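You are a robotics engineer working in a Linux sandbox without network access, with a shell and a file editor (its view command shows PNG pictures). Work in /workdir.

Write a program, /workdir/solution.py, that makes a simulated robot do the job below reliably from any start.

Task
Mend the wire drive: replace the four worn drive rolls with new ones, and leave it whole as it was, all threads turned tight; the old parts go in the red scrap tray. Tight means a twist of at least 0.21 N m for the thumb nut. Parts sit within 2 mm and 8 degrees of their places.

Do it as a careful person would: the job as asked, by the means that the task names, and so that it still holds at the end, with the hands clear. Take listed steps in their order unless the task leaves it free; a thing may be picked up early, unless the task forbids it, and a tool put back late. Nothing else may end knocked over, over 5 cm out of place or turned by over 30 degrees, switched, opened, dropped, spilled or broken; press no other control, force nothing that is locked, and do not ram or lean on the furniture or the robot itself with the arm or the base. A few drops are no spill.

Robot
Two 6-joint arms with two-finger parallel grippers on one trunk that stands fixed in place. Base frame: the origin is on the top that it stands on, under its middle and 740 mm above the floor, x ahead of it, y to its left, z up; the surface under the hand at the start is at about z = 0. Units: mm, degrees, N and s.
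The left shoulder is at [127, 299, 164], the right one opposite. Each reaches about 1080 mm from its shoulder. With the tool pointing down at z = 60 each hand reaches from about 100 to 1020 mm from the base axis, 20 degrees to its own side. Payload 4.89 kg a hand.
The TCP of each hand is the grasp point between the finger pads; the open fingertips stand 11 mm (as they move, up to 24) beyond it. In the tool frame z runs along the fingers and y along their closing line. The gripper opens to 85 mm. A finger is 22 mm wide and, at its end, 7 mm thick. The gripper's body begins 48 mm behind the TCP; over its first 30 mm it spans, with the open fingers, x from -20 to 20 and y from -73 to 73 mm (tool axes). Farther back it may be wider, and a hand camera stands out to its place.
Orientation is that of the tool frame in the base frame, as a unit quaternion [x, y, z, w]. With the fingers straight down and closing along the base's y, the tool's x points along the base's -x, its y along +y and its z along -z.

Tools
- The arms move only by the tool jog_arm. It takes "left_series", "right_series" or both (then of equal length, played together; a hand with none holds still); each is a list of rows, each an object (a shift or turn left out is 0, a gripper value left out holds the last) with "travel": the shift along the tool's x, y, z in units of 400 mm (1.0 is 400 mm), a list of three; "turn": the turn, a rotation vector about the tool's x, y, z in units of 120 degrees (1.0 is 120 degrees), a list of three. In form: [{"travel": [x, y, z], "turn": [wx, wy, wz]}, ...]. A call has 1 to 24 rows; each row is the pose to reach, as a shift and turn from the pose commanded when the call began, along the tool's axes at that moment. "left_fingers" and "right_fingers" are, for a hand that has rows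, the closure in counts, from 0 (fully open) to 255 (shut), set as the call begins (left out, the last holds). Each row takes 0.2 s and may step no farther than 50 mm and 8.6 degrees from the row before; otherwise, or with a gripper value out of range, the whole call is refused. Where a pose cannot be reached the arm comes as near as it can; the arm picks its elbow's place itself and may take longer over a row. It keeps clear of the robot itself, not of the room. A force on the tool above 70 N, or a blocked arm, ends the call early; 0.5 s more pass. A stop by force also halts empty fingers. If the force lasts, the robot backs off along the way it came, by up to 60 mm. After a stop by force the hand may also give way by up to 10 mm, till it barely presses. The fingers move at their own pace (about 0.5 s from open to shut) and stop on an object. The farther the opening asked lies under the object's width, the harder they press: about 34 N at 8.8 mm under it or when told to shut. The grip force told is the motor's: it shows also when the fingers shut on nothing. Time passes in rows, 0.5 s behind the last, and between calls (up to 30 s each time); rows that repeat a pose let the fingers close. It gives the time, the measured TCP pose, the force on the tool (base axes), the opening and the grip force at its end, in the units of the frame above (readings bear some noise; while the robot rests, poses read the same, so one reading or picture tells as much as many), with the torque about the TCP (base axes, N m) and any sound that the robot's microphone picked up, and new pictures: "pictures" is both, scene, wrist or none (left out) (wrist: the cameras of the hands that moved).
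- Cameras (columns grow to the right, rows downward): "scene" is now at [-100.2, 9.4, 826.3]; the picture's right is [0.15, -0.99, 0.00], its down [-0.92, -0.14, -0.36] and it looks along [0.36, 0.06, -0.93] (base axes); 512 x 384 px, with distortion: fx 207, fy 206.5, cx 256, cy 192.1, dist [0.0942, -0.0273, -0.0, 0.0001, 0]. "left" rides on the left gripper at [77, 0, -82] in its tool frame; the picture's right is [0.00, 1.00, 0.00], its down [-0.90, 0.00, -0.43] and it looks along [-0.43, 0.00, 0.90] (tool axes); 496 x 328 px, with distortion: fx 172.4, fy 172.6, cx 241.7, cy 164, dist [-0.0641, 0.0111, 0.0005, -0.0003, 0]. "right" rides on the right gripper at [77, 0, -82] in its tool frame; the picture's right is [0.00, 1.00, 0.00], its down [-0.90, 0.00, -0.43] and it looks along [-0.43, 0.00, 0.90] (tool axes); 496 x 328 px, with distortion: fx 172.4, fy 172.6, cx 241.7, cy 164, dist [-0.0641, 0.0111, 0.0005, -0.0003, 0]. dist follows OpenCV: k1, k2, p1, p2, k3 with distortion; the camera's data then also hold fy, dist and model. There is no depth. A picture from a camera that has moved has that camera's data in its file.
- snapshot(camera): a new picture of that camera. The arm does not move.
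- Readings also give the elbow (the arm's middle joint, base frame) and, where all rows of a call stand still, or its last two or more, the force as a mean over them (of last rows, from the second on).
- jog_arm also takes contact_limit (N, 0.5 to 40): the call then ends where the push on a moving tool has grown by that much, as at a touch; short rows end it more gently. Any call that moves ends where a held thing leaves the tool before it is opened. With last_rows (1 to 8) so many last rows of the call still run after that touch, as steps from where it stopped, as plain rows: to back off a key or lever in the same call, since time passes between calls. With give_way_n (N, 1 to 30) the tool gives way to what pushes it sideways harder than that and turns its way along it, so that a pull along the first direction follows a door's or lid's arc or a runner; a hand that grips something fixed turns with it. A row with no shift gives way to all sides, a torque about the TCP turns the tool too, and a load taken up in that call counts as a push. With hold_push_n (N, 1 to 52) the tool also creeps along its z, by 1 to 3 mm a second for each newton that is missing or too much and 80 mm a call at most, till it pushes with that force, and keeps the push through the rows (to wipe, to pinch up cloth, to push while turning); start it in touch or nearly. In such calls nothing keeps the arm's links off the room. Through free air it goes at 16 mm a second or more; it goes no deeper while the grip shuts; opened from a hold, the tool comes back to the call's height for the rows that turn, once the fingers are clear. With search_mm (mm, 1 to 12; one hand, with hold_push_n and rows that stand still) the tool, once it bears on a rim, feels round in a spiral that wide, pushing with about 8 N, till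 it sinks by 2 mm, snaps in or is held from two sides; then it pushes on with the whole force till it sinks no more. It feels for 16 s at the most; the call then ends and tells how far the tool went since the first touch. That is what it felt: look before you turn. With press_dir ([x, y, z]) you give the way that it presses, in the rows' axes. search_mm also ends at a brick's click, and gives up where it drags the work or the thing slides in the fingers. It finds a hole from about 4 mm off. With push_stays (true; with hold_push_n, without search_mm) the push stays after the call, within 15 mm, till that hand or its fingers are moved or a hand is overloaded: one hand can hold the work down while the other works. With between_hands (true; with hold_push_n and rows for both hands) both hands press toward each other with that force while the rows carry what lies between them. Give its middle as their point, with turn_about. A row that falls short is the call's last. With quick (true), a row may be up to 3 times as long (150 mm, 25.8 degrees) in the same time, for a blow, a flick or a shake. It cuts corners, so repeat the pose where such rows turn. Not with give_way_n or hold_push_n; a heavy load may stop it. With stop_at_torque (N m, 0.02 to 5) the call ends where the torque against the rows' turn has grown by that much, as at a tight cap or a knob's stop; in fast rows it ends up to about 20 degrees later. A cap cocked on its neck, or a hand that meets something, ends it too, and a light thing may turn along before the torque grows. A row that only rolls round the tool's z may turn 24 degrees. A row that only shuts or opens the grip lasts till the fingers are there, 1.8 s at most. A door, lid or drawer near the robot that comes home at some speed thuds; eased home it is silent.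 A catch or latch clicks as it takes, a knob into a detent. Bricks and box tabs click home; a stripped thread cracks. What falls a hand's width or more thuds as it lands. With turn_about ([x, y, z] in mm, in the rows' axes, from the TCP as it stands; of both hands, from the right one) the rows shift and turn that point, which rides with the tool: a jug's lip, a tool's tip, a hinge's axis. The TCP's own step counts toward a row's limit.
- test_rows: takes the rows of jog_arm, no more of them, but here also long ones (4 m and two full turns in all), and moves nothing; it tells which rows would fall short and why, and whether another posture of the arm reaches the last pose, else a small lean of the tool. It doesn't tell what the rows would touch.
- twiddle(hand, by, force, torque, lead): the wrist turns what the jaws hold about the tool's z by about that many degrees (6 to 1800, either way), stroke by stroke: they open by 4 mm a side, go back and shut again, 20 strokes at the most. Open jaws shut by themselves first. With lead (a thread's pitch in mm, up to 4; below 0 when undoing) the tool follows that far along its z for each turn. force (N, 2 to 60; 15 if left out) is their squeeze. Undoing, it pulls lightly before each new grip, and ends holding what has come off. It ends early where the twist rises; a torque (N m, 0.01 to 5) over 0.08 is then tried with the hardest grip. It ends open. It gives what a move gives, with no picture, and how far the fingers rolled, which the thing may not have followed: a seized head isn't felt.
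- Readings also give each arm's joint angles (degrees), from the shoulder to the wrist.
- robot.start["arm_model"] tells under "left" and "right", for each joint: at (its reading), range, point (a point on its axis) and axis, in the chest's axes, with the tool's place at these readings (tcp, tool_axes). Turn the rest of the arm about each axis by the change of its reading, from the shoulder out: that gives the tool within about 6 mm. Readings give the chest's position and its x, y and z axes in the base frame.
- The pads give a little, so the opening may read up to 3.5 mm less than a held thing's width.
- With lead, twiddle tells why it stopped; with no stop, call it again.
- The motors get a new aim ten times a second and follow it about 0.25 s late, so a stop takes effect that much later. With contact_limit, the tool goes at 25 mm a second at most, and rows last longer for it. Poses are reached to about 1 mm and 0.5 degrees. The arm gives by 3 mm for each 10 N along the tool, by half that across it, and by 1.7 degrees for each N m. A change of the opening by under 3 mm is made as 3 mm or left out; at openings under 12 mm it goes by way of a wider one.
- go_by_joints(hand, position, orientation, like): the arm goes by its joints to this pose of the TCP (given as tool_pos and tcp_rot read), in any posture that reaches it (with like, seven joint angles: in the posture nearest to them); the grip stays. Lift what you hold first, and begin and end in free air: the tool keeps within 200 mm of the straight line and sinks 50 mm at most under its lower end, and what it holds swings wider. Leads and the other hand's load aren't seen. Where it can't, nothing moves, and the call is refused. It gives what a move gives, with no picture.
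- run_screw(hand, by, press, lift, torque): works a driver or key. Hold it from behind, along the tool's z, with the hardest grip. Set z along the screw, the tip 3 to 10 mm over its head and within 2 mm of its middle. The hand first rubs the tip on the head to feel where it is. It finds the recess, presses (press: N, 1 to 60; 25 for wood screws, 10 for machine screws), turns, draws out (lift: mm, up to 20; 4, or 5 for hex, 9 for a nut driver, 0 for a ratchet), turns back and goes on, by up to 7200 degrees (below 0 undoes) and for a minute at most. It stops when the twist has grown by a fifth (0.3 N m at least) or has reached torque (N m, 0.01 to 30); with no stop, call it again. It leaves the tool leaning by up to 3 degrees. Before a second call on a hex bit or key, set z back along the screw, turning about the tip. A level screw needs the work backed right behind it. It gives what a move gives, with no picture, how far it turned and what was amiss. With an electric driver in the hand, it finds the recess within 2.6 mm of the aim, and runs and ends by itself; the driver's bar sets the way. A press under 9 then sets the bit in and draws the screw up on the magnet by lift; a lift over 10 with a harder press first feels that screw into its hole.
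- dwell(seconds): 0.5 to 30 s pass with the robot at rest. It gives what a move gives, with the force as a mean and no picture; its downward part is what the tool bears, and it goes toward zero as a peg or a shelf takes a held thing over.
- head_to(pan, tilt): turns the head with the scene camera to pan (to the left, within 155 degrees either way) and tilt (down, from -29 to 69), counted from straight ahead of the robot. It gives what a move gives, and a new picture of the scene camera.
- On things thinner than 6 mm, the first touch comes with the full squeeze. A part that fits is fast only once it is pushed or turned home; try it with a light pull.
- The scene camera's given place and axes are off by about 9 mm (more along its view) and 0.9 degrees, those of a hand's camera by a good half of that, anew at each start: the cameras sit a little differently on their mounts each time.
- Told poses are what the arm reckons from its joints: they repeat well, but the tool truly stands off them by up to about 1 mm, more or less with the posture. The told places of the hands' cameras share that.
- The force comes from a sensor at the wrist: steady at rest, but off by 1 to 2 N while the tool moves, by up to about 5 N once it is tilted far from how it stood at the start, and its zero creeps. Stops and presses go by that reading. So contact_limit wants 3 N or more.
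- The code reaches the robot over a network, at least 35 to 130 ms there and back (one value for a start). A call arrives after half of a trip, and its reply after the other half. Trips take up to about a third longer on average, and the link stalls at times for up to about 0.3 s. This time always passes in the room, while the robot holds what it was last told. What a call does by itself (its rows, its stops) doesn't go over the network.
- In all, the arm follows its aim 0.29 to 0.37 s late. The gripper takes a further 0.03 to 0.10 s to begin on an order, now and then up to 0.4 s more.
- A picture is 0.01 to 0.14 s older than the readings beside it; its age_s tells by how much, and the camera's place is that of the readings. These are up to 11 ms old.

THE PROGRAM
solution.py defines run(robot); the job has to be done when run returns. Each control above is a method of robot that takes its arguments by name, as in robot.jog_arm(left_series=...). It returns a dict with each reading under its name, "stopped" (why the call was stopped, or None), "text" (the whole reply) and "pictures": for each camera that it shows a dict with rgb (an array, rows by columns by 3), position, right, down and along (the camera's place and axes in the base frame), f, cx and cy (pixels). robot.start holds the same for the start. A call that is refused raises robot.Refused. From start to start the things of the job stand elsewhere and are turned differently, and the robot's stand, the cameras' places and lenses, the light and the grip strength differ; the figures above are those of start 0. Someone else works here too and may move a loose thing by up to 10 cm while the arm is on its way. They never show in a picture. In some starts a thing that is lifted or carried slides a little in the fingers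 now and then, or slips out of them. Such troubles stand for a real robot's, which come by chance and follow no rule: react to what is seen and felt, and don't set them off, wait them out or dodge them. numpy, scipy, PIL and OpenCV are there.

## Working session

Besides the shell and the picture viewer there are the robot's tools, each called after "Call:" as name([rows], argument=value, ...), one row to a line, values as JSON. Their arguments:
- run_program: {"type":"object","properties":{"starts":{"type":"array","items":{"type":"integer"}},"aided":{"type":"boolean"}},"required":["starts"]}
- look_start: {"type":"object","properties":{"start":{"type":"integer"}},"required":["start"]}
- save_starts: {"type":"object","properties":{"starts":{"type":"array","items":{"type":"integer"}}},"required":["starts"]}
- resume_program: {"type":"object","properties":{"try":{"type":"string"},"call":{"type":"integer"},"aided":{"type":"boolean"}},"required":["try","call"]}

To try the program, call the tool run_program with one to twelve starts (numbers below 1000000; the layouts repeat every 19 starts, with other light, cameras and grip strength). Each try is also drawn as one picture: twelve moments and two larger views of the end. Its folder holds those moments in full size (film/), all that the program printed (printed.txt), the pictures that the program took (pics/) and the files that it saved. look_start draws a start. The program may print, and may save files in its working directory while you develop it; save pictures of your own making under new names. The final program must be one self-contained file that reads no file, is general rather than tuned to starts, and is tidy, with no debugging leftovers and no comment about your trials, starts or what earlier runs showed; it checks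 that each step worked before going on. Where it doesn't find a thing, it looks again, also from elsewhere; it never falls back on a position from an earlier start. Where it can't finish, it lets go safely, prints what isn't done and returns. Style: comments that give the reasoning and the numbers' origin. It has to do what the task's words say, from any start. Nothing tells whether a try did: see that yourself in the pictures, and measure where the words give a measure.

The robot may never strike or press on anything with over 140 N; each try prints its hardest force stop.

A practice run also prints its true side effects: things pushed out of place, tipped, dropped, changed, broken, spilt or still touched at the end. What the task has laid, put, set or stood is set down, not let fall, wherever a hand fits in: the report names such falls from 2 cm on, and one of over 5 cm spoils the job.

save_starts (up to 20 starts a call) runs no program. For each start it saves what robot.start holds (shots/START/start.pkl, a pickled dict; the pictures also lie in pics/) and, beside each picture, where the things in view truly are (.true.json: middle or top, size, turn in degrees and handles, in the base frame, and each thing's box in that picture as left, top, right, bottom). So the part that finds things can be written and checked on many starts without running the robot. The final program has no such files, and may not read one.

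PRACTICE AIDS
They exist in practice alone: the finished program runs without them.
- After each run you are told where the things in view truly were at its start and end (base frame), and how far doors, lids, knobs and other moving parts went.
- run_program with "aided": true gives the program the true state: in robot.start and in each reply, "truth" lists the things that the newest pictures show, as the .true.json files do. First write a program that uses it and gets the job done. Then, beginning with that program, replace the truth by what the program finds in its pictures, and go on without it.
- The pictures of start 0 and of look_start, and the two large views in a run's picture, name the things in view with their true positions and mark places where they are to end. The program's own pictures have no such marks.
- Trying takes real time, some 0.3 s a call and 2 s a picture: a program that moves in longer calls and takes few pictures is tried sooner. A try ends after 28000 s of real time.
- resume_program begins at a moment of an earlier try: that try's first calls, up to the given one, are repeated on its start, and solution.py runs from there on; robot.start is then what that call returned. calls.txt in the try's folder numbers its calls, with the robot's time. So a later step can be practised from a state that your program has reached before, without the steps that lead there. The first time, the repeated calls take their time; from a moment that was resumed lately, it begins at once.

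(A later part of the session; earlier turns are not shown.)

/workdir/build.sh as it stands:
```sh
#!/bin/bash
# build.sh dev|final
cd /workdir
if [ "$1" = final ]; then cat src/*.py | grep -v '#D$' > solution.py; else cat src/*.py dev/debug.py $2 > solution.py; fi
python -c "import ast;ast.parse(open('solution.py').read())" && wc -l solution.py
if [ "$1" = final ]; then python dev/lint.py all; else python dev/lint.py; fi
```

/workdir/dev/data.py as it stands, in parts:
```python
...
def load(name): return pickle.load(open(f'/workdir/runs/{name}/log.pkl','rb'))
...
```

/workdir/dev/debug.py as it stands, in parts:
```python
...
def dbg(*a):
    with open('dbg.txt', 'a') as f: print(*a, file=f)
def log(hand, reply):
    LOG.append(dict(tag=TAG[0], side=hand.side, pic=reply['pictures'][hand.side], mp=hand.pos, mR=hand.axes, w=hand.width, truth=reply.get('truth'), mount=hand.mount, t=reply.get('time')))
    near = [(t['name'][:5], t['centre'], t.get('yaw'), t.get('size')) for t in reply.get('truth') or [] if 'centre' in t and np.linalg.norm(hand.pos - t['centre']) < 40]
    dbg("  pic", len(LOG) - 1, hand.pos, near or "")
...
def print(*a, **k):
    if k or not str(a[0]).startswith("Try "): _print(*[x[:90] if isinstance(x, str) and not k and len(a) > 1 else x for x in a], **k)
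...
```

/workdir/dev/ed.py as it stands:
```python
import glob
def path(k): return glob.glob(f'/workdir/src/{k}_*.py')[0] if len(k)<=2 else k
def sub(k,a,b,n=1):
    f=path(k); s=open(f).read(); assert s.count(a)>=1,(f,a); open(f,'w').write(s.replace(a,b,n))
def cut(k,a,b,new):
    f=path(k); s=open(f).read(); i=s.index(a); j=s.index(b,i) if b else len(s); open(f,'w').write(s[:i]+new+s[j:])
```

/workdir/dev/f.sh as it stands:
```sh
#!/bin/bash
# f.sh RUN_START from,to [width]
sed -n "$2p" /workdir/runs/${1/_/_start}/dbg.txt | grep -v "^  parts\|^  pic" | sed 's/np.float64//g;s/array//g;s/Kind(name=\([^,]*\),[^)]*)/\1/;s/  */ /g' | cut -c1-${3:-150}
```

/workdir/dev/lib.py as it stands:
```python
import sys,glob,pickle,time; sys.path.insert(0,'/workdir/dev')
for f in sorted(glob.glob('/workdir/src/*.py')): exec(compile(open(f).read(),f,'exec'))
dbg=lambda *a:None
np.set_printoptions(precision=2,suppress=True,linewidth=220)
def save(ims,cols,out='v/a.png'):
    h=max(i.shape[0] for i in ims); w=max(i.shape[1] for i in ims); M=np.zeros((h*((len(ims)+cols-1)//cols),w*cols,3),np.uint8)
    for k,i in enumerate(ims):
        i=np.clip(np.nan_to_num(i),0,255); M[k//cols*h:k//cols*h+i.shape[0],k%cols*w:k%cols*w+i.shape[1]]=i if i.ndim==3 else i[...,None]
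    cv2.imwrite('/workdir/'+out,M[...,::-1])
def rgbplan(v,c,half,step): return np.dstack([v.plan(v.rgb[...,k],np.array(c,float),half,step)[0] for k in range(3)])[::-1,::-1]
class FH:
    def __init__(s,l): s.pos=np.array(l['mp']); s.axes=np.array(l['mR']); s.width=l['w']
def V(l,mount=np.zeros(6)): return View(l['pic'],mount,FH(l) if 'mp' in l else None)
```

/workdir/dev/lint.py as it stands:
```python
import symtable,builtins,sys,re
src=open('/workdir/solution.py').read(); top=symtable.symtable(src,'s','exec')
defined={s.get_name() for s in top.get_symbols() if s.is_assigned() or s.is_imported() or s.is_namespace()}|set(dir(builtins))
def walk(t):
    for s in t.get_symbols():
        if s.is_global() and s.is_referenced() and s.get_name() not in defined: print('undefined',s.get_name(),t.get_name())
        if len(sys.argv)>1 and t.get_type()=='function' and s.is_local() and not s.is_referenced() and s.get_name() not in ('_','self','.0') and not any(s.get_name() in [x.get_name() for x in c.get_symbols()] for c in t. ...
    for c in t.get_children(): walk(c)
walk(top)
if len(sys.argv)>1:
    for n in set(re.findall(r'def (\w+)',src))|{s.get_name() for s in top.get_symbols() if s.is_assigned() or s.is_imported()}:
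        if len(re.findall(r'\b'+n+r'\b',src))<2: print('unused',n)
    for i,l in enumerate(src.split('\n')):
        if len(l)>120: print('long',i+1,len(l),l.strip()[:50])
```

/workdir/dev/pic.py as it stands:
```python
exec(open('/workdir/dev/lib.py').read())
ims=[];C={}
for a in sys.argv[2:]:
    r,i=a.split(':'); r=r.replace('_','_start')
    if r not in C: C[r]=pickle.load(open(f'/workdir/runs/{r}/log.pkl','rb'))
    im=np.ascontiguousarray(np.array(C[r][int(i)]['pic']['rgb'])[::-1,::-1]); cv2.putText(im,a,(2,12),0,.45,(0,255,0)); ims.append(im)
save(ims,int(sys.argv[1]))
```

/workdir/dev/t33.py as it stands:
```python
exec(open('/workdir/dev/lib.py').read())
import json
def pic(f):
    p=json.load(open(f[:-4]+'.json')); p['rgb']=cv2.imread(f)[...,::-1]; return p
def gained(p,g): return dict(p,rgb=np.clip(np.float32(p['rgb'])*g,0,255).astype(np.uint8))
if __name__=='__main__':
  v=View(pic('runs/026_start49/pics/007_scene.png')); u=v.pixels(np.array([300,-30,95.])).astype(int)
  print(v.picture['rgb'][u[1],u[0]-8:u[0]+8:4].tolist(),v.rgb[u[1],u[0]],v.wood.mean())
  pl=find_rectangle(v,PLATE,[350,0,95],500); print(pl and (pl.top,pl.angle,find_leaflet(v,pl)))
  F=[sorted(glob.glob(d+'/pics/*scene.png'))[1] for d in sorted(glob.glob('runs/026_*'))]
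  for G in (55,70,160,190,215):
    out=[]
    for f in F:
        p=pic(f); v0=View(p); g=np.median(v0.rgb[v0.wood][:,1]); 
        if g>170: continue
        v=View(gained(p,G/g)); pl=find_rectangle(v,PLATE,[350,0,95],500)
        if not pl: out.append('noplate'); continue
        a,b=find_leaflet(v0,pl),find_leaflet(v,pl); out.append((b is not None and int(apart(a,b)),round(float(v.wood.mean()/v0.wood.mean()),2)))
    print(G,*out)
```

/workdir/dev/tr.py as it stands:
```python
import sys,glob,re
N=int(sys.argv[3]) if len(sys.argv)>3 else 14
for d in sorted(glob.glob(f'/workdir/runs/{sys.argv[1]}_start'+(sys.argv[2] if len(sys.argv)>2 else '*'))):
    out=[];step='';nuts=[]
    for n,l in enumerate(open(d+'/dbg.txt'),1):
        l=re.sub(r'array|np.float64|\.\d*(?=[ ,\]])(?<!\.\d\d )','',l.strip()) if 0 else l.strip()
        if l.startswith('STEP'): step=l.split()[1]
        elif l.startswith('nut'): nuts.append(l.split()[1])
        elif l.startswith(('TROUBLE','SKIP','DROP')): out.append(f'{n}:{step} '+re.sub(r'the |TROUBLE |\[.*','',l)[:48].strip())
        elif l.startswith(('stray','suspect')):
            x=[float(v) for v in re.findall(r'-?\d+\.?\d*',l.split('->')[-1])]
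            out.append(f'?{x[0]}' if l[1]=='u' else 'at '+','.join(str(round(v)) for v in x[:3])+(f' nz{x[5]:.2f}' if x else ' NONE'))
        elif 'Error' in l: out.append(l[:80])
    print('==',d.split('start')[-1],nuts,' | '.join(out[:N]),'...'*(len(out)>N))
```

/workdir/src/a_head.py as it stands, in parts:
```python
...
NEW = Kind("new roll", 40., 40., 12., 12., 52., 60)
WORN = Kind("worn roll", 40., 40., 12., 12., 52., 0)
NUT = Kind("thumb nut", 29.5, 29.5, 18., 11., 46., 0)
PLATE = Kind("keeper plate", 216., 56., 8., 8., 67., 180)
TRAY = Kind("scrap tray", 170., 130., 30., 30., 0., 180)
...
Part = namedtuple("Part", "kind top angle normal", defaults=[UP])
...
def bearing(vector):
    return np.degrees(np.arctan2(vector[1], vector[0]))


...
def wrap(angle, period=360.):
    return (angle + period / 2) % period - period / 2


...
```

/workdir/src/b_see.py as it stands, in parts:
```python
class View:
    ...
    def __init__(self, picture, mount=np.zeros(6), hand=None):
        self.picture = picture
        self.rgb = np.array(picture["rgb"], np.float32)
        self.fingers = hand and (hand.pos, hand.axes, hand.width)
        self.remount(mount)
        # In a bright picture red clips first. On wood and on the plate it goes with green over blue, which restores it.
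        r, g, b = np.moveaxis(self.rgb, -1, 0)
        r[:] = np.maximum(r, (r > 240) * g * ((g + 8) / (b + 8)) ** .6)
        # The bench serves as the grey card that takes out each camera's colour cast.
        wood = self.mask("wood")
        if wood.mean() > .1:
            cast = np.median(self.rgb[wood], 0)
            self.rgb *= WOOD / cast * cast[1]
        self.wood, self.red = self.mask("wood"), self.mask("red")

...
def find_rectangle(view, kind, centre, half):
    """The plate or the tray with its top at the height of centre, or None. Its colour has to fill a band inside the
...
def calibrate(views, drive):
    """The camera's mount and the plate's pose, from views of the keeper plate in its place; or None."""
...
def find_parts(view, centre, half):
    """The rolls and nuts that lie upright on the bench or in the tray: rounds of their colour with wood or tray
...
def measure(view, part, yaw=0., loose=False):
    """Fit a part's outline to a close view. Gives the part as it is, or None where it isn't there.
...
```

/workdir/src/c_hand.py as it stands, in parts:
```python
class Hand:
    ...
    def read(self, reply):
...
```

```bash
cd /workdir && cat > /tmp/e8.py <<'EOF'
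exec(open('/workdir/dev/ed.py').read())
sub('b','r[:] = np.maximum(r, (r > 240) * g * ((g + 8) / (b + 8)) ** .6)','r += np.clip((r - 238) / 12, 0, 1) * np.maximum(g * ((g + 25) / (b + 25)) ** .65 - r, 0)')
EOF
python /tmp/e8.py; cat > dev/t34.py <<'EOF'
__name__='x'; exec(open('/workdir/dev/t33.py').read())
import re
def nums(s): return [float(x) for x in re.findall(r'-?\d+\.?\d*',s)]
K={k.name:k for k in (NEW,WORN,NUT,PLATE)}
for run in 56,57,60,62,65,66:
    d=f'runs/025_start{run}'; L=pickle.load(open(d+'/log.pkl','rb')); T=open(d+'/dbg.txt').readlines()
    c=nums([l for l in T if l.startswith('calibrate')][1]); drive=Part(PLATE,np.array([*c[6:8],95.]),c[8])
    v0=V(L[14]); g0=np.median(v0.rgb[v0.wood][:,1]); base=None
    for G in (g0,55,190):
        W=lambda l:V(dict(l,pic=gained(l['pic'],G/g0)),l['mount'])
        cal=calibrate([W(l) for l in L[7:13]],drive._replace(top=drive.top+[2,-2,0]))
        parts=[sorted((p.kind.name[0],int(round(p.top[0]/25))) for p in find_parts(W(l),l['mp'],380)) for l in L[13:17]]
        trays=sum(bool(find_rectangle(W(l),TRAY,[*l['mp'][:2],30],440)) for l in L[13:17])
        ms=[]
        for line in T:
            if line.startswith('  pic'): i=int(line.split()[1])
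            if line.startswith('  measure'):
                k=K[line.split('measure ')[1].split(' [')[0]]; x=nums(line); yaw=bearing(L[i]['mR'][:,1])-90
                if x[5]<.3: continue
                m=measure(W(L[i]),Part(k,np.array(x[:3])+[1,-1,0],x[3]),yaw,loose=abs(x[2]-round(x[2]))>.005)
                ms.append((k.name[0],m and m.top,m and m.angle))
        if base is None: base=cal,parts,ms; print(run,'G',g0,[len(p) for p in parts],trays); continue
        e=[(np.linalg.norm(a[1]-b[1]),abs(wrap(a[2]-b[2],60))) for a,b in zip(ms,base[2]) if a[1] is not None and b[1] is not None]
        print('  ',G,'cal',cal and (cal[1].top-base[0][1].top)[:2],'parts',[len(p) for p in parts],trays,'lost',[a[0] for a,b in zip(ms,base[2]) if a[1] is None and b[1] is not None],'max',np.max(e,0),flush=True)
EOF
(OMP_NUM_THREADS=1 nohup nice python dev/t34.py > /tmp/t34.txt 2>&1 &); ./build.sh dev | head -1
```

```text
1838 solution.py
```

Call:
run_program(starts=[50,51,74], aided=true)

```text
start 50: the program ran to its end; ended at 1427 s after 607 calls; force stops 0; side effects: none; picture: runs/032_start50/film.png
truly, at the start (base frame, mm): new drive roll middle [370.0, 318.0, 6.0], turned -104.0 degrees; new drive roll middle [292.0, 282.0, 6.0], turned 80.0 degrees; new drive roll middle [114.0, 82.0, 6.0], turned -23.0 degrees; keeper plate middle [250.0, 70.0, 91.0], turned -90.0 degrees; thumb nut middle [250.0, 162.0, 104.0], turned -90.0 degrees; thumb nut middle [250.0, -22.0, 104.0], turned -90.0 degrees; worn drive roll middle [229.0, 108.0, 80.0], turned -90.0 degrees; worn drive roll middle [229.0, 32.0, 80.0], turned -90.0 degrees; red scrap tray top [204.0, -170.0, 4.0], turned -100.0 degrees; leaflet middle [547.0, 177.0, 133.0],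 turned -98.0 degrees
truly, at the end (base frame, mm): new drive roll middle [230.0, 32.0, 80.0], turned 89.0 degrees; new drive roll middle [271.0, 32.0, 80.0], turned -90.0 degrees; new drive roll middle [230.0, 108.0, 80.0], turned 89.0 degrees; new drive roll middle [271.0, 108.0, 80.0], turned -30.0 degrees; keeper plate middle [250.0, 70.0, 91.0], turned -90.0 degrees; thumb nut middle [250.0, 162.0, 104.0], turned -77.0 degrees; thumb nut middle [250.0, -22.0, 104.0], turned -78.0 degrees; worn drive roll middle [240.0, -147.0, 10.0], turned -9.0 degrees; worn drive roll middle [177.0, -137.0, 10.0], turned -10.0 degrees; worn drive roll middle [167.0, -194.0, 10.0], turned 170.0 degrees; worn drive roll middle [229.0, -203.0, 10.0], turned -10.0 degrees; red scrap tray top [204.0, -170.0, 4.0], turned -100.0 degrees; red scrap tray middle [204.0, -170.0, 15.0], turned -100.0 degrees
Done.

start 51: the program ran to its end; ended at 1282 s after 507 calls; force stops 0; side effects: none; picture: runs/032_start51/film.png
truly, at the start (base frame, mm): new drive roll middle [214.0, 310.0, 6.0], turned -86.0 degrees; new drive roll middle [122.0, 219.0, 6.0], turned -159.0 degrees; new drive roll middle [230.0, 413.0, 6.0], turned -149.0 degrees; new drive roll middle [104.0, 298.0, 6.0], turned 170.0 degrees; keeper plate middle [250.0, 120.0, 91.0], turned -90.0 degrees; thumb nut middle [250.0, 212.0, 104.0], turned -90.0 degrees; thumb nut middle [250.0, 28.0, 104.0], turned -90.0 degrees; worn drive roll middle [229.0, 158.0, 80.0], turned -90.0 degrees; worn drive roll middle [229.0, 82.0, 80.0], turned -90.0 degrees; worn drive roll middle [270.0, 158.0, 80.0], turned -90.0 degrees; worn drive roll middle [270.0, 82.0, 80.0], turned -90.0 degrees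; red scrap tray top [284.0, -131.0, 4.0], turned -117.0 degrees; leaflet middle [561.0, 245.0, 133.0], turned -94.0 degrees; red scrap tray middle [284.0, -131.0, 15.0], turned -117.0 degrees
truly, at the end (base frame, mm): new drive roll middle [230.0, 158.0, 80.0], turned -90.0 degrees; new drive roll middle [271.0, 158.0, 80.0], turned -150.0 degrees; new drive roll middle [229.0, 82.0, 80.0], turned -151.0 degrees; new drive roll middle [270.0, 82.0, 80.0], turned -90.0 degrees; keeper plate middle [250.0, 120.0, 91.0], turned -90.0 degrees; thumb nut middle [250.0, 212.0, 104.0], turned -137.0 degrees; thumb nut middle [250.0, 28.0, 104.0], turned -22.0 degrees; worn drive roll middle [301.0, -171.0, 10.0], turned -25.0 degrees; worn drive roll middle [244.0, -143.0, 10.0], turned -25.0 degrees; worn drive roll middle [325.0, -117.0, 10.0], turned -25.0 degrees; worn drive roll middle [267.0, -93.0, 10.0], turned -25.0 degrees; red scrap tray top [284.0, -131.0, 4.0], turned -117.0 degrees; red scrap tray middle [284.0, -131.0, 15.0], turned -117.0 degrees; stop pin middle [240.0, -274.0, 30.0], turned 90.0 degrees; corner block middle [327.0, -305.0, 22.0], turned -90.0 degrees
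Done.

start 74: the program ran to its end; ended at 1375 s after 602 calls; force stops 0; side effects: wd worn0 was dropped, not set down; picture: runs/032_start74/film.png
truly, at the start (base frame, mm): new drive roll middle [110.0, 14.0, 6.0], turned -163.0 degrees; new drive roll middle [428.0, 247.0, 6.0], turned 103.0 degrees; new drive roll middle [308.0, 158.0, 6.0], turned -27.0 degrees; new drive roll middle [418.0, 166.0, 6.0], turned 56.0 degrees; keeper plate middle [300.0, -30.0, 91.0], turned -90.0 degrees; thumb nut middle [300.0, 62.0, 104.0], turned -90.0 degrees; thumb nut middle [300.0, -122.0, 104.0], turned -90.0 degrees; worn drive roll middle [279.0, 8.0, 80.0], turned -90.0 degrees; worn drive roll middle [280.0, -68.0, 80.0], turned -90.0 degrees; worn drive roll middle [320.0, 8.0, 80.0], turned -90.0 degrees; worn drive roll middle [321.0, -68.0, 80.0], turned -90.0 degrees; red scrap tray top [230.0, -249.0, 4.0], turned -86.0 degrees; leaflet middle [589.0, -114.0, 133.0], turned -86.0 degrees; corner block middle [482.0, -455.0, 22.0], turned -90.0 degrees; corner block middle [377.0, -455.0, 22.0], turned -90.0 degrees; corner block middle [482.0, -560.0, 22.0], turned -90.0 degrees
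truly, at the end (base frame, mm): new drive roll middle [280.0, 8.0, 80.0], turned 149.0 degrees; new drive roll middle [280.0, -68.0, 80.0], turned 91.0 degrees; new drive roll middle [320.0, 8.0, 80.0], turned 28.0 degrees; new drive roll middle [321.0, -68.0, 80.0], turned 90.0 degrees; keeper plate middle [300.0, -30.0, 91.0], turned -90.0 degrees; thumb nut middle [300.0, 62.0, 104.0], turned -152.0 degrees; thumb nut middle [300.0, -122.0, 104.0], turned 162.0 degrees; worn drive roll middle [212.0, -275.0, 10.0], turned 73.0 degrees; worn drive roll middle [260.0, -216.0, 10.0], turned -177.0 degrees; worn drive roll middle [196.0, -224.0, 10.0], turned -175.0 degrees; worn drive roll middle [264.0, -276.0, 10.0], turned -175.0 degrees; red scrap tray top [230.0, -249.0, 4.0], turned -86.0 degrees; leaflet middle [589.0, -114.0, 133.0], turned -86.0 degrees
Done.
```

```bash
cd /workdir; cat /tmp/t34.txt; python dev/tr.py 032 '*' 14 | cut -c1-400; dev/f.sh 032_50 1,900 120 | grep "calibrate\|keeper plate\|wiggled\| held" | tail -42 | grep -v measure | head -34
```

```text
56 G 117.0 [0, 3, 4, 2] 2
   55 cal [-0.   -0.01] parts [1, 3, 4, 2] 2 lost [] max [0.15 0.1 ]
   190 cal None parts [0, 4, 4, 2] 2 lost [] max [1.29 0.81]
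57 G 111.0 [2, 4, 4, 4] 2
   55 cal [-0.    0.02] parts [2, 4, 4, 4] 2 lost [] max [0.22 0.14]
   190 cal None parts [2, 4, 1, 0] 2 lost ['k'] max [2.49 2.76]
60 G 113.0 [1, 4, 3, 4] 2
   55 cal [-0.   -0.02] parts [1, 4, 3, 4] 2 lost [] max [0.15 0.34]
   190 cal None parts [0, 3, 3, 3] 2 lost [] max [1.06 1.49]
62 G 109.0 [2, 3, 4, 2] 2
   55 cal [0.01 0.02] parts [2, 3, 4, 1] 2 lost [] max [0.81 0.2 ]
   190 cal None parts [1, 2, 1, 1] 2 lost [] max [1.33 3.22]
65 G 100.0 [2, 4, 4, 4] 2
   55 cal [-0.    0.02] parts [2, 4, 4, 4] 2 lost [] max [0.1  0.07]
   190 cal None parts [2, 4, 5, 2] 2 lost [] max [1.23 1.82]
66 G 135.0 [2, 4, 6, 4] 2
   55 cal [-0.   -0.01] parts [3, 4, 4, 4] 2 lost [] max [0.22 0.22]
   190 cal None parts [2, 5, 3, 2] 2 lost [] max [1.01 0.77]
== 50 ['0.3', '0.27'] 335:fit keeper plate does not go onto its seat 
== 51 ['0.36', '0.31']  
== 74 ['0.34', '0.29'] 121:scrap right arm stopped in row 3 (right hand): held th | ?1.31 | at 189,-4,6 nz1.00 | 180:scrap worn roll could not be put in tray | 184:scrap right arm stopped in row 7 (right hand): held th | ?1.33 | at 212,-275,10 nz1.00 
 seat keeper plate (-0.0, -1.5, 0) [-0.15 -0.4 19.61] -0.15
 held [-0.32 -0.48 12.61] 0.0 0.0 moved [0.01 0.02 0.22]
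 seat keeper plate (3.0, 0.0, 0) [-0.13 0.32 19.09] 0.33
 held [-0.35 -0.14 12.15] 0.0 -0.15 moved [-0.03 0.33 -0.47]
 seat keeper plate (2.1, 2.1, 0) [ 0.18 0.8 19.95] -0.15
 held [-1.14 -0.34 12.1 ] 0.0 -0.16 moved [-0.79 -0.2 -0.05]
 seat keeper plate (0.0, 3.0, 0) [ 0.4 -0.06 19.9 ] 0.33
 held [-2.31 -0.2 12.37] 0.0 -0.32 moved [-1.17 0.14 0.27]
 seat keeper plate (-2.1, 2.1, 0) [-0.34 0.08 19.41] -0.15
 held [-3.19 -0.42 12.05] 0.0 -0.27 moved [-0.88 -0.22 -0.32]
 seat keeper plate (-3.0, 0.0, 0) [-0.18 -0.39 19.93] 0.33
 held [-1.59 -0.22 12.24] 0.0 -0.31 moved [1.6 0.21 0.18]
 seat keeper plate (-2.1, -2.1, 0) [ 0.15 0.04 19.45] -0.15
 held [-1.51 -0.05 12.47] 0.0 -0.41 moved [0.08 0.17 0.23]
 seat keeper plate (-0.0, -3.0, 0) [ 0.49 0.12 19.42] 0.33
 held [-1.51 -0.32 12.3 ] 0.0 -0.54 moved [ 0.01 -0.27 -0.17]
 seat keeper plate (2.1, -2.1, 0) [-0.3 0.18 19.59] -0.16
 held [-1.46 -0.31 12.2 ] 0.0 -0.69 moved [ 0.04 0.01 -0.09]
TROUBLE the keeper plate does not go onto its seat [252. 68.2 130.4] 963.8
STEP fit ('keeper plate', (0, 0, 95.0)) 964
 grasp keeper plate [ 0.19 -0.27 0.4 ] 55.9
 held [ 0.02 -0. 12.99] 0.0 0.48 moved [-0.24 -0. -0.41]
 held [-0.25 -0.11 12.76] 0.0 0.54 moved [-0.27 -0.11 -0.23]
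 seat keeper plate (0.0, 0.0, 0) [0.03 0.18 0.84] -0.15
 held [-0.07 -0.46 12.89] 90.16 0.0 moved [ 0.11 -0.46 -0. ]
 held [-0.03 -0.02 12.89] 90.16 -0.0 moved [ 0.04 0.44 -0. ]
 held [-0.13 -0.05 12.6 ] 0.0 -0.0 moved [-0.08 -0.05 0. ]
 held [ 0.43 -0.06 12.6 ] 0.0 0.0 moved [ 0.56 -0.02 -0. ]
```

```bash
cd /workdir && grep calibrate runs/032_start5[01]/dbg.txt | sed 's/  */ /g' | cut -c14-140; n=$(grep -n "STEP fit.*keeper" runs/032_start50/dbg.txt | head -1 | cut -d: -f1); sed -n "$((n+1)),$((n+32))p" runs/032_start50/dbg.txt | grep -v "parts\|held\| go " | sed 's/  */ /g;s/\[216.0, 56.0, 8.0\]//' | cut -c1-110; echo; dev/f.sh 032_74 134,186 100 | grep -v "measure\|grasp" | head -30; echo; cat runs/0{19,20,25}_*/dbg.txt | grep "seat keeper" | awk '{print $4,$5,$6}' | sort | uniq -c | sort -rn | head -5
```

```text
t50/dbg.txt:calibrate [ -0.32 2.7 7.77 -0.22 0.44 -0.14 248.88 70.52 90. ] 0.63 6
t50/dbg.txt:calibrate [ -0.97 -0.47 3.36 0.44 -0.26 -0.17 249.66 69.66 89.99] 0.65 6
t51/dbg.txt:calibrate [ 3.48 0.47 3.42 0.41 0.13 -0.72 249.93 120.15 90.04] 0.67 6
t51/dbg.txt:calibrate [ 0.66 1.66 0.88 0.23 -0.25 -0.34 250.37 119.74 89.94] 0.67 6
 grip right 4 [ 511.81 -184.61 21. ] -45 0 14
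 pic 56 [ 510.9 -185.2 71.2] 
 measure keeper plate [ 508.73 -178.76 8. 134.78 0. ] 0.5
 grip right 0 [ 508.73 -178.76 21. ] -45 0 14
 grasp keeper plate [-0.33 -0.64 -0. ] 55.9
 pic 57 [ 508.4 -179.4 21. ] [('keepe', [514.0, -185.0, 4.0], -45.0, )]
 measure keeper plate [ 507.94 -179.5 8.44 134.69 -0.11] 0.27
 pic 58 [250.7 69.8 138.8] [('keepe', [251.0, 62.0, 122.0], -90.0, )]
 measure keeper plate [250.18 68.31 126.37 90.14 0.06] 0.3
 seat keeper plate (0.0, 0.0, 0) [ 0.26 -0.23 19.37] 0.01
 pic 59 [250.7 71. 130.4] [('keepe', [251.0, 63.0, 113.0], -90.0, )]
 measure keeper plate [250.41 70.32 117.84 90.09 0.04] 0.29
 seat keeper plate (0.0, 0.0, 0.5) [ 0.6 -0.23 19.44] -0.01
 pic 60 [249.4 70.2 130.4] [('keepe', [249.0, 62.0, 113.0], -89.0, )]
 measure keeper plate [249.01 69.54 117.96 90.6 0.16] 0.28
 seat keeper plate (0.0, 0.0, -0.5) [ 0.27 0.02 19.56] -0.14
 pic 61 [249.2 70.3 130.3] [('keepe', [249.0, 62.0, 113.0], -90.0, )]
 measure keeper plate [248.87 69.86 118.07 89.57 0.05] 0.29
 seat keeper plate (1.5, 0.0, 0) [ 0.08 0.51 19.77] -0.07
 pic 62 [251.4 69.6 130.5] [('keepe', [251.0, 62.0, 114.0], -89.0, )]
 measure keeper plate [251.35 69.36 118.22 90.48 -0.34] 0.28
 seat keeper plate (0.0, 1.5, 0) [-0.18 0.43 19.72] -0.15

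 go r [(180, 6, 71, -45)] 0
 go r [(180, 6, 71, -45), (180, 0, 71, 75), (201, 0, 71, 195), (201, 0, 71, 195)] 0
 suspect [188.92 -3.57 6. ] -> 1.31 (([188.75, -3.93, 6. ]), ([0., 0., 1.]))
 stray worn roll (([188.75, -3.93, 6. ]), ([0., 0., 1.]))
 grip right 2 [188.75 -3.93 25. ] 210 0 152
 go r [(189, -4, 75, 210)] 0
 go r [(194, -221, 74, -85)] 12
 floor 20 0.573212718963623
 go r [(274, -245, 150, 5)] 0
 go r [(194, -221, 74, -85)] 12
 floor 19 0.5734350806788394
 go r [(274, -245, 150, 5)] 0
 go r [(194, -221, 74, -85)] 12
 floor 19 0.5371024483128598
 go r [(274, -245, 150, 5)] 0
 go r [(194, -221, 74, -85)] 12
 floor 19 0.5837835010729338
 go r [(274, -245, 150, 5)] 0
 go r [(194, -221, 74, -85)] 12
 floor 19 0.5838586907637747
 go r [(274, -245, 150, 5)] 0
 go r [(194, -221, 74, -85)] 12
 floor 19 0.581365284166838
 go r [(274, -245, 150, 5)] 0
TROUBLE the worn roll could not be put in the tray [ 274.2 -244.3 149.7] 731.6
STEP scrap ((38, 20.5, 86.0),) 732
 go r [(194, -221, 74, -85)] 12
STOP [ 235.6 -233.4 136.3] time: 738.6 | left_tool_pos: [-74.2, 242.2, 722.1] | left_tcp_rot: [0.707
TROUBLE the right arm stopped in row 7 (right hand): the held thing left the tool [ 235.6 -233.4 136
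STEP scrap ((38, 20.5, 86.0),) 739

     31 (0.0, 0.0, 0)
```

```bash
cd /workdir; n=$(grep -n -m1 "floor 20 0.57" runs/032_start74/dbg.txt | cut -d: -f1); k=$(sed -n "$((n-1))p" runs/032_start74/dbg.txt | awk '{print $2}'); echo $k; python dev/pic.py 2 032_50:56 032_74:$k
```

```text
38
```

View /workdir/v/a.png

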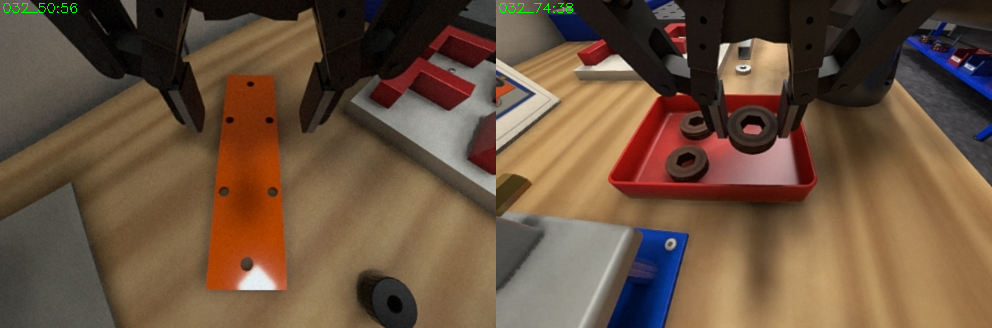

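```bash
cd /workdir && wc -l src/*.py && cat src/g_job.py
```

```text
  133 src/a_head.py
  313 src/b_see.py
  189 src/c_hand.py
  180 src/d_room.py
  119 src/dd_stray.py
  195 src/e_move.py
  311 src/f_grip.py
  379 src/g_job.py
 1819 total


# How far over its seat a part first meets the pins or studs, and how far the nut then goes down its thread.
ENTRY = {NEW: 20., WORN: 20., PLATE: 19., NUT: 3.5}
THREAD_LENGTH = 7.7
# The 0.21 N m asked for, and a margin for the sensor.
TIGHT = .25
ATTEMPTS = 12


class Job(Handler):
    """The steps of the job. Each can be begun again after trouble, and goes on from what is done of it."""

    def __init__(self, robot):
        super().__init__(robot)
        self.shaft_angles = {}

    def seated(self, kind, seat):
        """A part on its seat as the working hand has measured the drive, so that this arm's own error cancels."""
        drive = self.hand.drive
        return Part(kind, placed(drive, seat), self.shaft_angles.get(seat, drive.angle))

    def work_yaw(self, kind):
        """The fingers close across the plate, but along it on a roll, where the other roll is in the way."""
        hand, drive = self.hand, self.hand.drive
        if kind is PLATE and hand.held:
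            return hand.lapped(Pose(drive.top, drive.angle - hand.held.turn, 0.)).yaw
        poses = [hand.lapped(Pose(drive.top, drive.angle + turn - 90 * (kind is not PLATE), 0.)) for turn in (0, 180)]
        return min((pose.yaw for pose in poses if hand.in_range(pose, 140)), key=lambda yaw: abs(yaw - hand.aim.yaw))

    def take_off(self, seat):
        kind = self.room.fitted[seat]
        part = self.seated(kind, seat)
        pose = grip_pose(part, self.work_yaw(kind))
        self.go(raised(pose, 35), kind.opening)
        self.grasp(part, pose)
        del self.room.fitted[seat]
        self.draw_out(pose, ENTRY[kind] + 12)

    def draw_out(self, pose, by):
        """Draw the held part back along the fingers. One that resists with 20 N is let go again, not forced."""
        hand, kind = self.hand, self.hand.held.kind
        if hand.move(backed(pose, by), 4, contact_limit=20):
            with self.attempt(pose):
                hand.move(pose, 4, contact_limit=6)
                self.release()
                raise self.lose(kind, pose.pos, "sticks")

    def reach_round(self, nut):
        pose = grip_pose(nut, self.work_yaw(NUT))
        self.go(raised(pose, 25), NUT.opening)
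        if self.hand.move(pose, 4, contact_limit=6):
            raise Trouble("the fingers met something on their way round the thumb nut")

    def unscrew(self, seat, high=0.):
        hand, nut = self.hand, self.seated(NUT, seat)
        self.reach_round(nut._replace(top=nut.top + high * UP))
        # A call makes some 900 degrees, and the nut is on by about 2200.
        for _ in range(5):
            why = hand.twiddle(by=-1800, force=20, lead=-THREAD_PITCH, torque=.6)
            if "come off" in why:
                break
            # A nut that has only just caught its thread binds when undone, till it has gone on by a bit.
            if why:
                hand.twiddle(by=180, force=20, lead=THREAD_PITCH, torque=.35)
        else:
            raise Trouble("the thumb nut does not come off")
        self.room.fitted.pop(seat, None)
        self.hold(nut._replace(top=hand.pos - GRIP_HEIGHT * UP))
        hand.fingers(NUT.width - 10)
        hand.move(raised(hand.aim, 10), 6)

    def remove(self, seat):
        """Take a nut or the plate off and lay it aside, with a hand that has room for that."""
        def roomy(hand):
            return any(margin > 20 for margin, _, _ in self.spots(hand, self.room.fitted[seat]))

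        if seat in self.room.fitted:
            self.switch_if_better(roomy)
            (self.unscrew if seat in NUT_SEATS else self.take_off)(seat)
        if self.hand.held:
            self.put_aside()

    def look_at_shafts(self):
        """Each roll seat, with a view from above its pair."""
        hand = self.hand
        for seats in ROLL_SEATS[:2], ROLL_SEATS[2:]:
            self.go(self.over(placed(hand.drive, np.mean(seats, 0)), 160, hand.drive.angle - 90), 85)
            yield from product(seats, [hand.view()])

    def read_shafts(self):
        """Seen from straight above, the shafts' hexagons shine against the rust of the worn rolls."""
        for seat, view in self.look_at_shafts():
            self.shaft_angles[seat] = hex_angle(view, placed(self.hand.drive, seat), 1)
        dbg("  shafts", np.array(list(self.shaft_angles.values())))  #D

    def is_on_seat(self, view, kind, seat):
        part = self.seated(kind, seat)
        seen = measure(view, part, self.hand.yaw, loose=True)
        return seen and np.linalg.norm(seen.top - part.top) < 3

    def check_rolls(self):
        """A last look at all four before the plate hides them."""
        if self.hand.held:
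            self.put_aside()
        for seat in [seat for seat, view in self.look_at_shafts() if not self.is_on_seat(view, NEW, seat)]:
            self.room.fitted.pop(seat, None)
            self.fit(NEW, seat)

    def check_tray(self):
        """Look into the tray, wherever it has got to."""
        for _ in range(4):
            tray = self.locate(TRAY, self.hand.pos)
            tries = product((150, 200, 260), sorted(wrap(tray.angle + np.arange(4) * 90), key=abs))
            self.go_to_first(self.over(tray.top - 32 * level(yaw), z, yaw) for z, yaw in tries)
            self.room.forget(tray)
            self.look(tray.top)
            if any(apart(now.top, tray.top) < 25 for now in self.room.all(TRAY)):
                return
        raise Trouble("the scrap tray could not be pinned down")

    def tray_spots(self, hand):
        """Free places in the tray, each with a yaw at which a hand gets there. Four that leave room for each other
        come first. Close to its own base the hand has to lean, and sets the roll down edge first."""
        tray = self.locate(TRAY, hand.pos)
        corners, others = product((32, -32), (28, -28)), product(range(-52, 53, 13), range(-32, 33, 16))
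        for tilt, xy in [*product((0, 12, -12, 24, -24), corners), *product((0, 20, -20), others)]:
            top = placed(tray, [*xy, TRAY_FLOOR + unit(abs(tilt)) @ [WORN.height, WORN.width / 2]])
            if gaps([top * [1, 1, 0]], self.room.boxes(hand))[0] < WORN.width / 2 + 5:
                continue
            for yaw in sorted(tray.angle + np.arange(0, 360, 45), key=lambda yaw: abs(wrap(yaw - self.hand.aim.yaw))):
                pose = hand.lapped(backed(Pose(top, yaw, tilt), GRIP_HEIGHT))
                if self.clearance(hand, [pose, raised(pose, CARRY)], WORN.width + 8) > 5:
                    yield Part(WORN, top, 0., -tool_axes(yaw, tilt)[:, 2]), pose.yaw

    def put_in_tray(self):
        """The tray may be moved while the hand is on its way, so its floor is looked for on arrival."""
        hand = self.hand
        # Either face of a worn roll may be up.
        hand.held = Held(WORN, GRIP_HEIGHT * UP, 0., wrap(hand.held.tilt, 180))
        for roll, yaw in self.tray_spots(hand):
            pose = self.pose_for(roll, yaw)
            if hand.reaches([raised(pose, 100), pose]):
                self.go(raised(pose, CARRY))
                view = hand.view()
                floor = [p for p in circle([*roll.top[:2], TRAY_FLOOR], 28) if not view.holds(p, hand.held)]
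                dbg("  floor", len(floor), floor and view.mean(view.red, np.array(floor)))  #D
                if floor and view.mean(view.red, np.array(floor)) > .6:
                    self.set_down(roll, yaw)
                return self.check_tray()
        self.put_aside()

    def scrap(self, seat):
        """Bring the worn roll from a seat to the tray, where those of the seats before it are to lie too."""
        room = self.room
        for _ in range(6):
            if self.hand.held and abs(wrap(self.hand.held.tilt, 180)) > 20:
                self.put_aside()
            if not self.hand.held:
                scrapped = sum(room.in_tray(part.top) for part in room.all(WORN))
                if room.fitted.get(seat) is not WORN and scrapped > ROLL_SEATS.index(seat):
                    return
                self.switch_if_better(lambda hand: any(self.tray_spots(hand)))
                self.take_off(seat) if room.fitted.get(seat) is WORN else self.pick(WORN, self.hand.pos)
            self.put_in_tray()
        raise Trouble("the worn roll could not be put in the tray")

    def bring(self, kind, seat):
        """Fetch a part and hold it over its seat. One that sits askew in the fingers is set down and gripped anew."""
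        near = self.put_aside() if self.hand.held else placed(self.room.drive, seat)
        for _ in range(5):
            turn = self.seated(kind, seat).angle - self.work_yaw(kind)
            self.pick(kind, near, turn)
            hand = self.hand
            # The guide tubes beside the rolls leave the fingers 9 degrees either way.
            if abs(hand.held.tilt) < 4 and (kind is not NEW or abs(wrap(turn - hand.held.turn, 60)) < 9):
                self.go(raised(self.pose_for(self.seated(kind, seat), self.work_yaw(kind)), ENTRY[kind] + 12))
                # A nut has no mark to tell its height by, so any slide of it is too much.
                if self.inspect_grip() < (1.2 if kind is NUT else 6) and abs(hand.held.tilt) < 4:
                    return
            near = self.put_aside()
        raise Trouble(f"the {kind.name} could not be gripped squarely")

    def lower_onto(self, seat):
        """Lower the held part onto its pins or stud; where it stays high, try again a little to each side."""
        hand, kind = self.hand, self.hand.held.kind
        part, yaw = self.seated(kind, seat), self.work_yaw(kind)
        yaw += wrap(part.angle - hand.held.turn - yaw, kind.period) if kind.period else 0.
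        # The steps follow the play of the fits: 1.5 mm, and 3 degrees for a roll or 0.5 for the plate, either way.
        swing = {NEW: 5., PLATE: .5, NUT: 0.}[kind]
        misses = [(0, 0, 0), (0, 0, swing), (0, 0, -swing)] + [(*xy, 0) for xy in [*polygon(4, 1.5), *polygon(8, 3)]]
        for dx, dy, turn in misses:
            pose = self.pose_for(part._replace(top=part.top + [dx, dy, 0]), yaw + turn)
            hand.move(raised(pose, ENTRY[kind] + 4), 10)
            hand.trim()
            hand.move(raised(pose, -4), 1.2, contact_limit=5)
            high = hand.pos[2] - pose.pos[2]
            dbg("  seat", kind.name, (round(float(dx), 1), round(float(dy), 1), turn), hand.pos - pose.pos, round(hand.yaw - pose.yaw, 2))  #D
            # A part that has entered but hangs on a chamfer is wiggled home under a light push.
            if 1.5 < high < {NEW: 10.5, PLATE: 16, NUT: 0}[kind]:
                wiggle = [Pose(raised(pose, high).pos + .7 * level(a), pose.yaw + swing * unit(a)[1], pose.tilt)
                          for a in range(30, 720, 45)]
                hand.play(wiggle + [raised(pose, high)] * 2, hold_push_n=6)
                hand.sync()
                high = hand.pos[2] - pose.pos[2]
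                dbg("  wiggled", hand.pos - pose.pos)  #D
            # A roll that is half way down its hexagon can't miss any more.
            if high < (5 if kind is NEW else 1.7):
                return
            hand.move(raised(pose, ENTRY[kind] + 4), 6)
            self.inspect_grip()
        raise Trouble(f"the {kind.name} does not go onto its seat")

    def fit(self, kind, seat):
        """Put a roll or the plate on its seat, press it home, and see that it sits there."""
        self.bring(kind, seat)
        self.lower_onto(seat)
        hand = self.hand
        hand.play([hand.aim] * 5, hold_push_n=12)
        hand.sync()
        self.release()
        if not self.is_on_seat(hand.view(), kind, seat):
            raise self.lose(kind, hand.pos, "doesn't sit in its place")
        self.room.fitted[seat] = kind

    def screw_on(self, seat):
        """Run a nut down till it is tight. One that ends too high has gone on cocked, and is taken off again."""
        if seat not in self.room.fitted:
            start = (*seat[:2], seat[2] + THREAD_LENGTH)
            self.bring(NUT, start)
            self.lower_onto(start)
            self.room.fitted[seat] = self.end_hold()
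        hand, nut = self.hand, self.seated(NUT, seat)
        if hand.width > NUT.width + 5:
            self.reach_round(nut)
        # twiddle ends a little under the twist that it is given.
        for _ in range(4):
            if hand.twiddle(by=1800, force=20, lead=THREAD_PITCH, torque=.35):
                break
        twist = self.try_twist(nut)
        hand.move(raised(hand.aim, 30), 15)
        # The camera looks from the side, so each millimetre too high shows as 0.7 mm off the stud.
        seen = measure(hand.view(), nut)
        dbg("  nut", round(twist, 3), seen and seen.top - nut.top)  #D
        if not seen:
            del self.room.fitted[seat]
            raise self.lose(NUT, nut.top, "is not on its stud")
        if apart(seen.top, nut.top) > 1.8:
            self.unscrew(seat)
            raise Trouble("the thumb nut does not go down to the plate")
        if twist < TIGHT:
            raise Trouble("the thumb nut is not tight")

    def try_twist(self, nut):
        """Turn the nut on in small steps, and give the twist that it bears, as read with the wrist at rest."""
        hand = self.hand
        pose = grip_pose(nut, self.work_yaw(NUT) + 15)
        hand.move(pose, width=NUT.opening)
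        zero = hand.twist
        # Under the full squeeze the reading jitters; three quarters of it are enough for this twist.
        hand.fingers(NUT.width - 6.5)
        for turn in range(2, 42, 2):
            hand.move(pose._replace(yaw=pose.yaw - turn))
            twist = hand.twist - zero
            dbg("  twist", round(twist, 3), hand.width)  #D
            if twist > TIGHT:
                break
        hand.fingers(NUT.opening)
        return twist

    def retrieve(self):
        """Take up the part that has gone astray, unless it is a worn roll that has landed in the tray."""
        kind, near = self.astray
        part, views = self.search(kind, near)
        dbg("  stray", kind.name, part and (middle(part), part.normal))  #D
        for view in views:
            self.room.note(view, part.top, 120, None)
        if part:
            self.room.add(part)
            if kind is not WORN or not self.room.in_tray(middle(part), -12):
                self.room.forget(part)
                self.astray = kind, part.top
                self.take_up(part)
        self.astray = None

    def take_up(self, part):
        """Grip a stray part as it lies. Where that can't be done, or has failed twice, draw it into the open."""
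        # A nut that has fallen onto a stud may have caught its thread.
        for seat in NUT_SEATS:
            if part.kind is NUT and self.room.on_seat(middle(part), seat):
                return self.unscrew(seat, part.top[2] - seat[2])
        on_bench = middle(part)[2] < 15 + part.kind.length / 4
        try:
            if on_bench and len(self.failures_at(part.top)) > 1:
                self.failures = []
                raise Trouble(f"the {part.kind.name} lies in a tight corner")
            pose = self.choose_grip(part)
        except Trouble:
            if on_bench:
                self.drag(part)
            raise
        self.go(backed(pose, HOVER), part.kind.opening)
        self.grasp(part, pose)
        self.draw_out(pose, CARRY)

    def back_off(self):
        """After trouble: note whether the part has slipped out, and rise clear of whatever is round the fingers."""
        hand = self.hand
        hand.read(self.robot.dwell(seconds=1))
        hand.sync()
        if hand.has_lost_hold():
            self.astray = self.end_hold(), hand.pos
        elif hand.held:
            self.astray = None
        if not hand.held:
            hand.fingers(min(hand.width + 8, 85))
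        if hand.pos[2] < 170:
            hand.move(backed(hand.aim, 45), 5, contact_limit=15)

    def persist(self, step, *arguments):
        """Do a step; after trouble, back off, fetch what has gone astray, and begin it again."""
        for attempt in range(1, ATTEMPTS + 1):
            dbg("STEP", step.__name__, arguments, round(self.hand.reply["time"]))  #D
            TAG[0] = step.__name__  #D
            try:
                if attempt > 1:
                    self.back_off()
                if self.astray:
                    self.retrieve()
                return step(*arguments)
            except (Trouble, self.robot.Refused) as trouble:
                print(f"Try {attempt}: {trouble}.")
                dbg("TROUBLE", trouble, self.hand.pos, round(self.hand.reply["time"], 1))  #D
                if attempt == ATTEMPTS:
                    raise

    def steps(self):
        """The job in its order: what each step is called, and how it is done. Of each pair of rolls the near one
        comes off first and goes on last, so that no roll is carried over another."""
        return [*(("thumb nut off", self.remove, seat) for seat in NUT_SEATS),
                ("keeper plate off", self.remove, PLATE_SEAT),
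                ("look at the shafts", self.read_shafts),
                ("look into the tray", self.check_tray),
                *(("worn roll into the tray", self.scrap, seat) for seat in ROLL_SEATS),
                *(("new roll on", self.fit, NEW, seat) for seat in reversed(ROLL_SEATS)),
                ("look at the new rolls", self.check_rolls),
                ("keeper plate on", self.fit, PLATE, PLATE_SEAT),
                *(("thumb nut on", self.screw_on, seat) for seat in NUT_SEATS),
                ("look into the tray", self.check_tray),
                ("count the worn rolls", self.scrap, ROLL_SEATS[-1]),
                ("stand clear", self.withdraw)]

    def let_go(self):
        """Lower the held part onto whatever is under it, and open the fingers."""
        hand = self.hand
        hand.move(raised(hand.aim, -hand.pos[2]), 4, contact_limit=6)
        self.release()

    def give_up(self):
        """Lay down what is held, on a free spot if there is one, and stand clear."""
        for step in self.back_off, self.put_aside, self.let_go, self.withdraw:
            if self.hand and (self.hand.held or step in (self.back_off, self.withdraw)):
                with suppress(Trouble, self.robot.Refused):
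                    step()


def run(robot):
    job = Job(robot)
    to_do = list(job.steps())
    try:
        job.get_bearings()
        while to_do:
            job.persist(*to_do[0][1:])
            del to_do[0]
        print("Done.")
    except Exception as trouble:
        # Whatever has gone wrong, the hand is not left holding a part.
        job.give_up()
        print(f"Stopped: {trouble}. Not done:", ", ".join(name for name, *_ in to_do))
```

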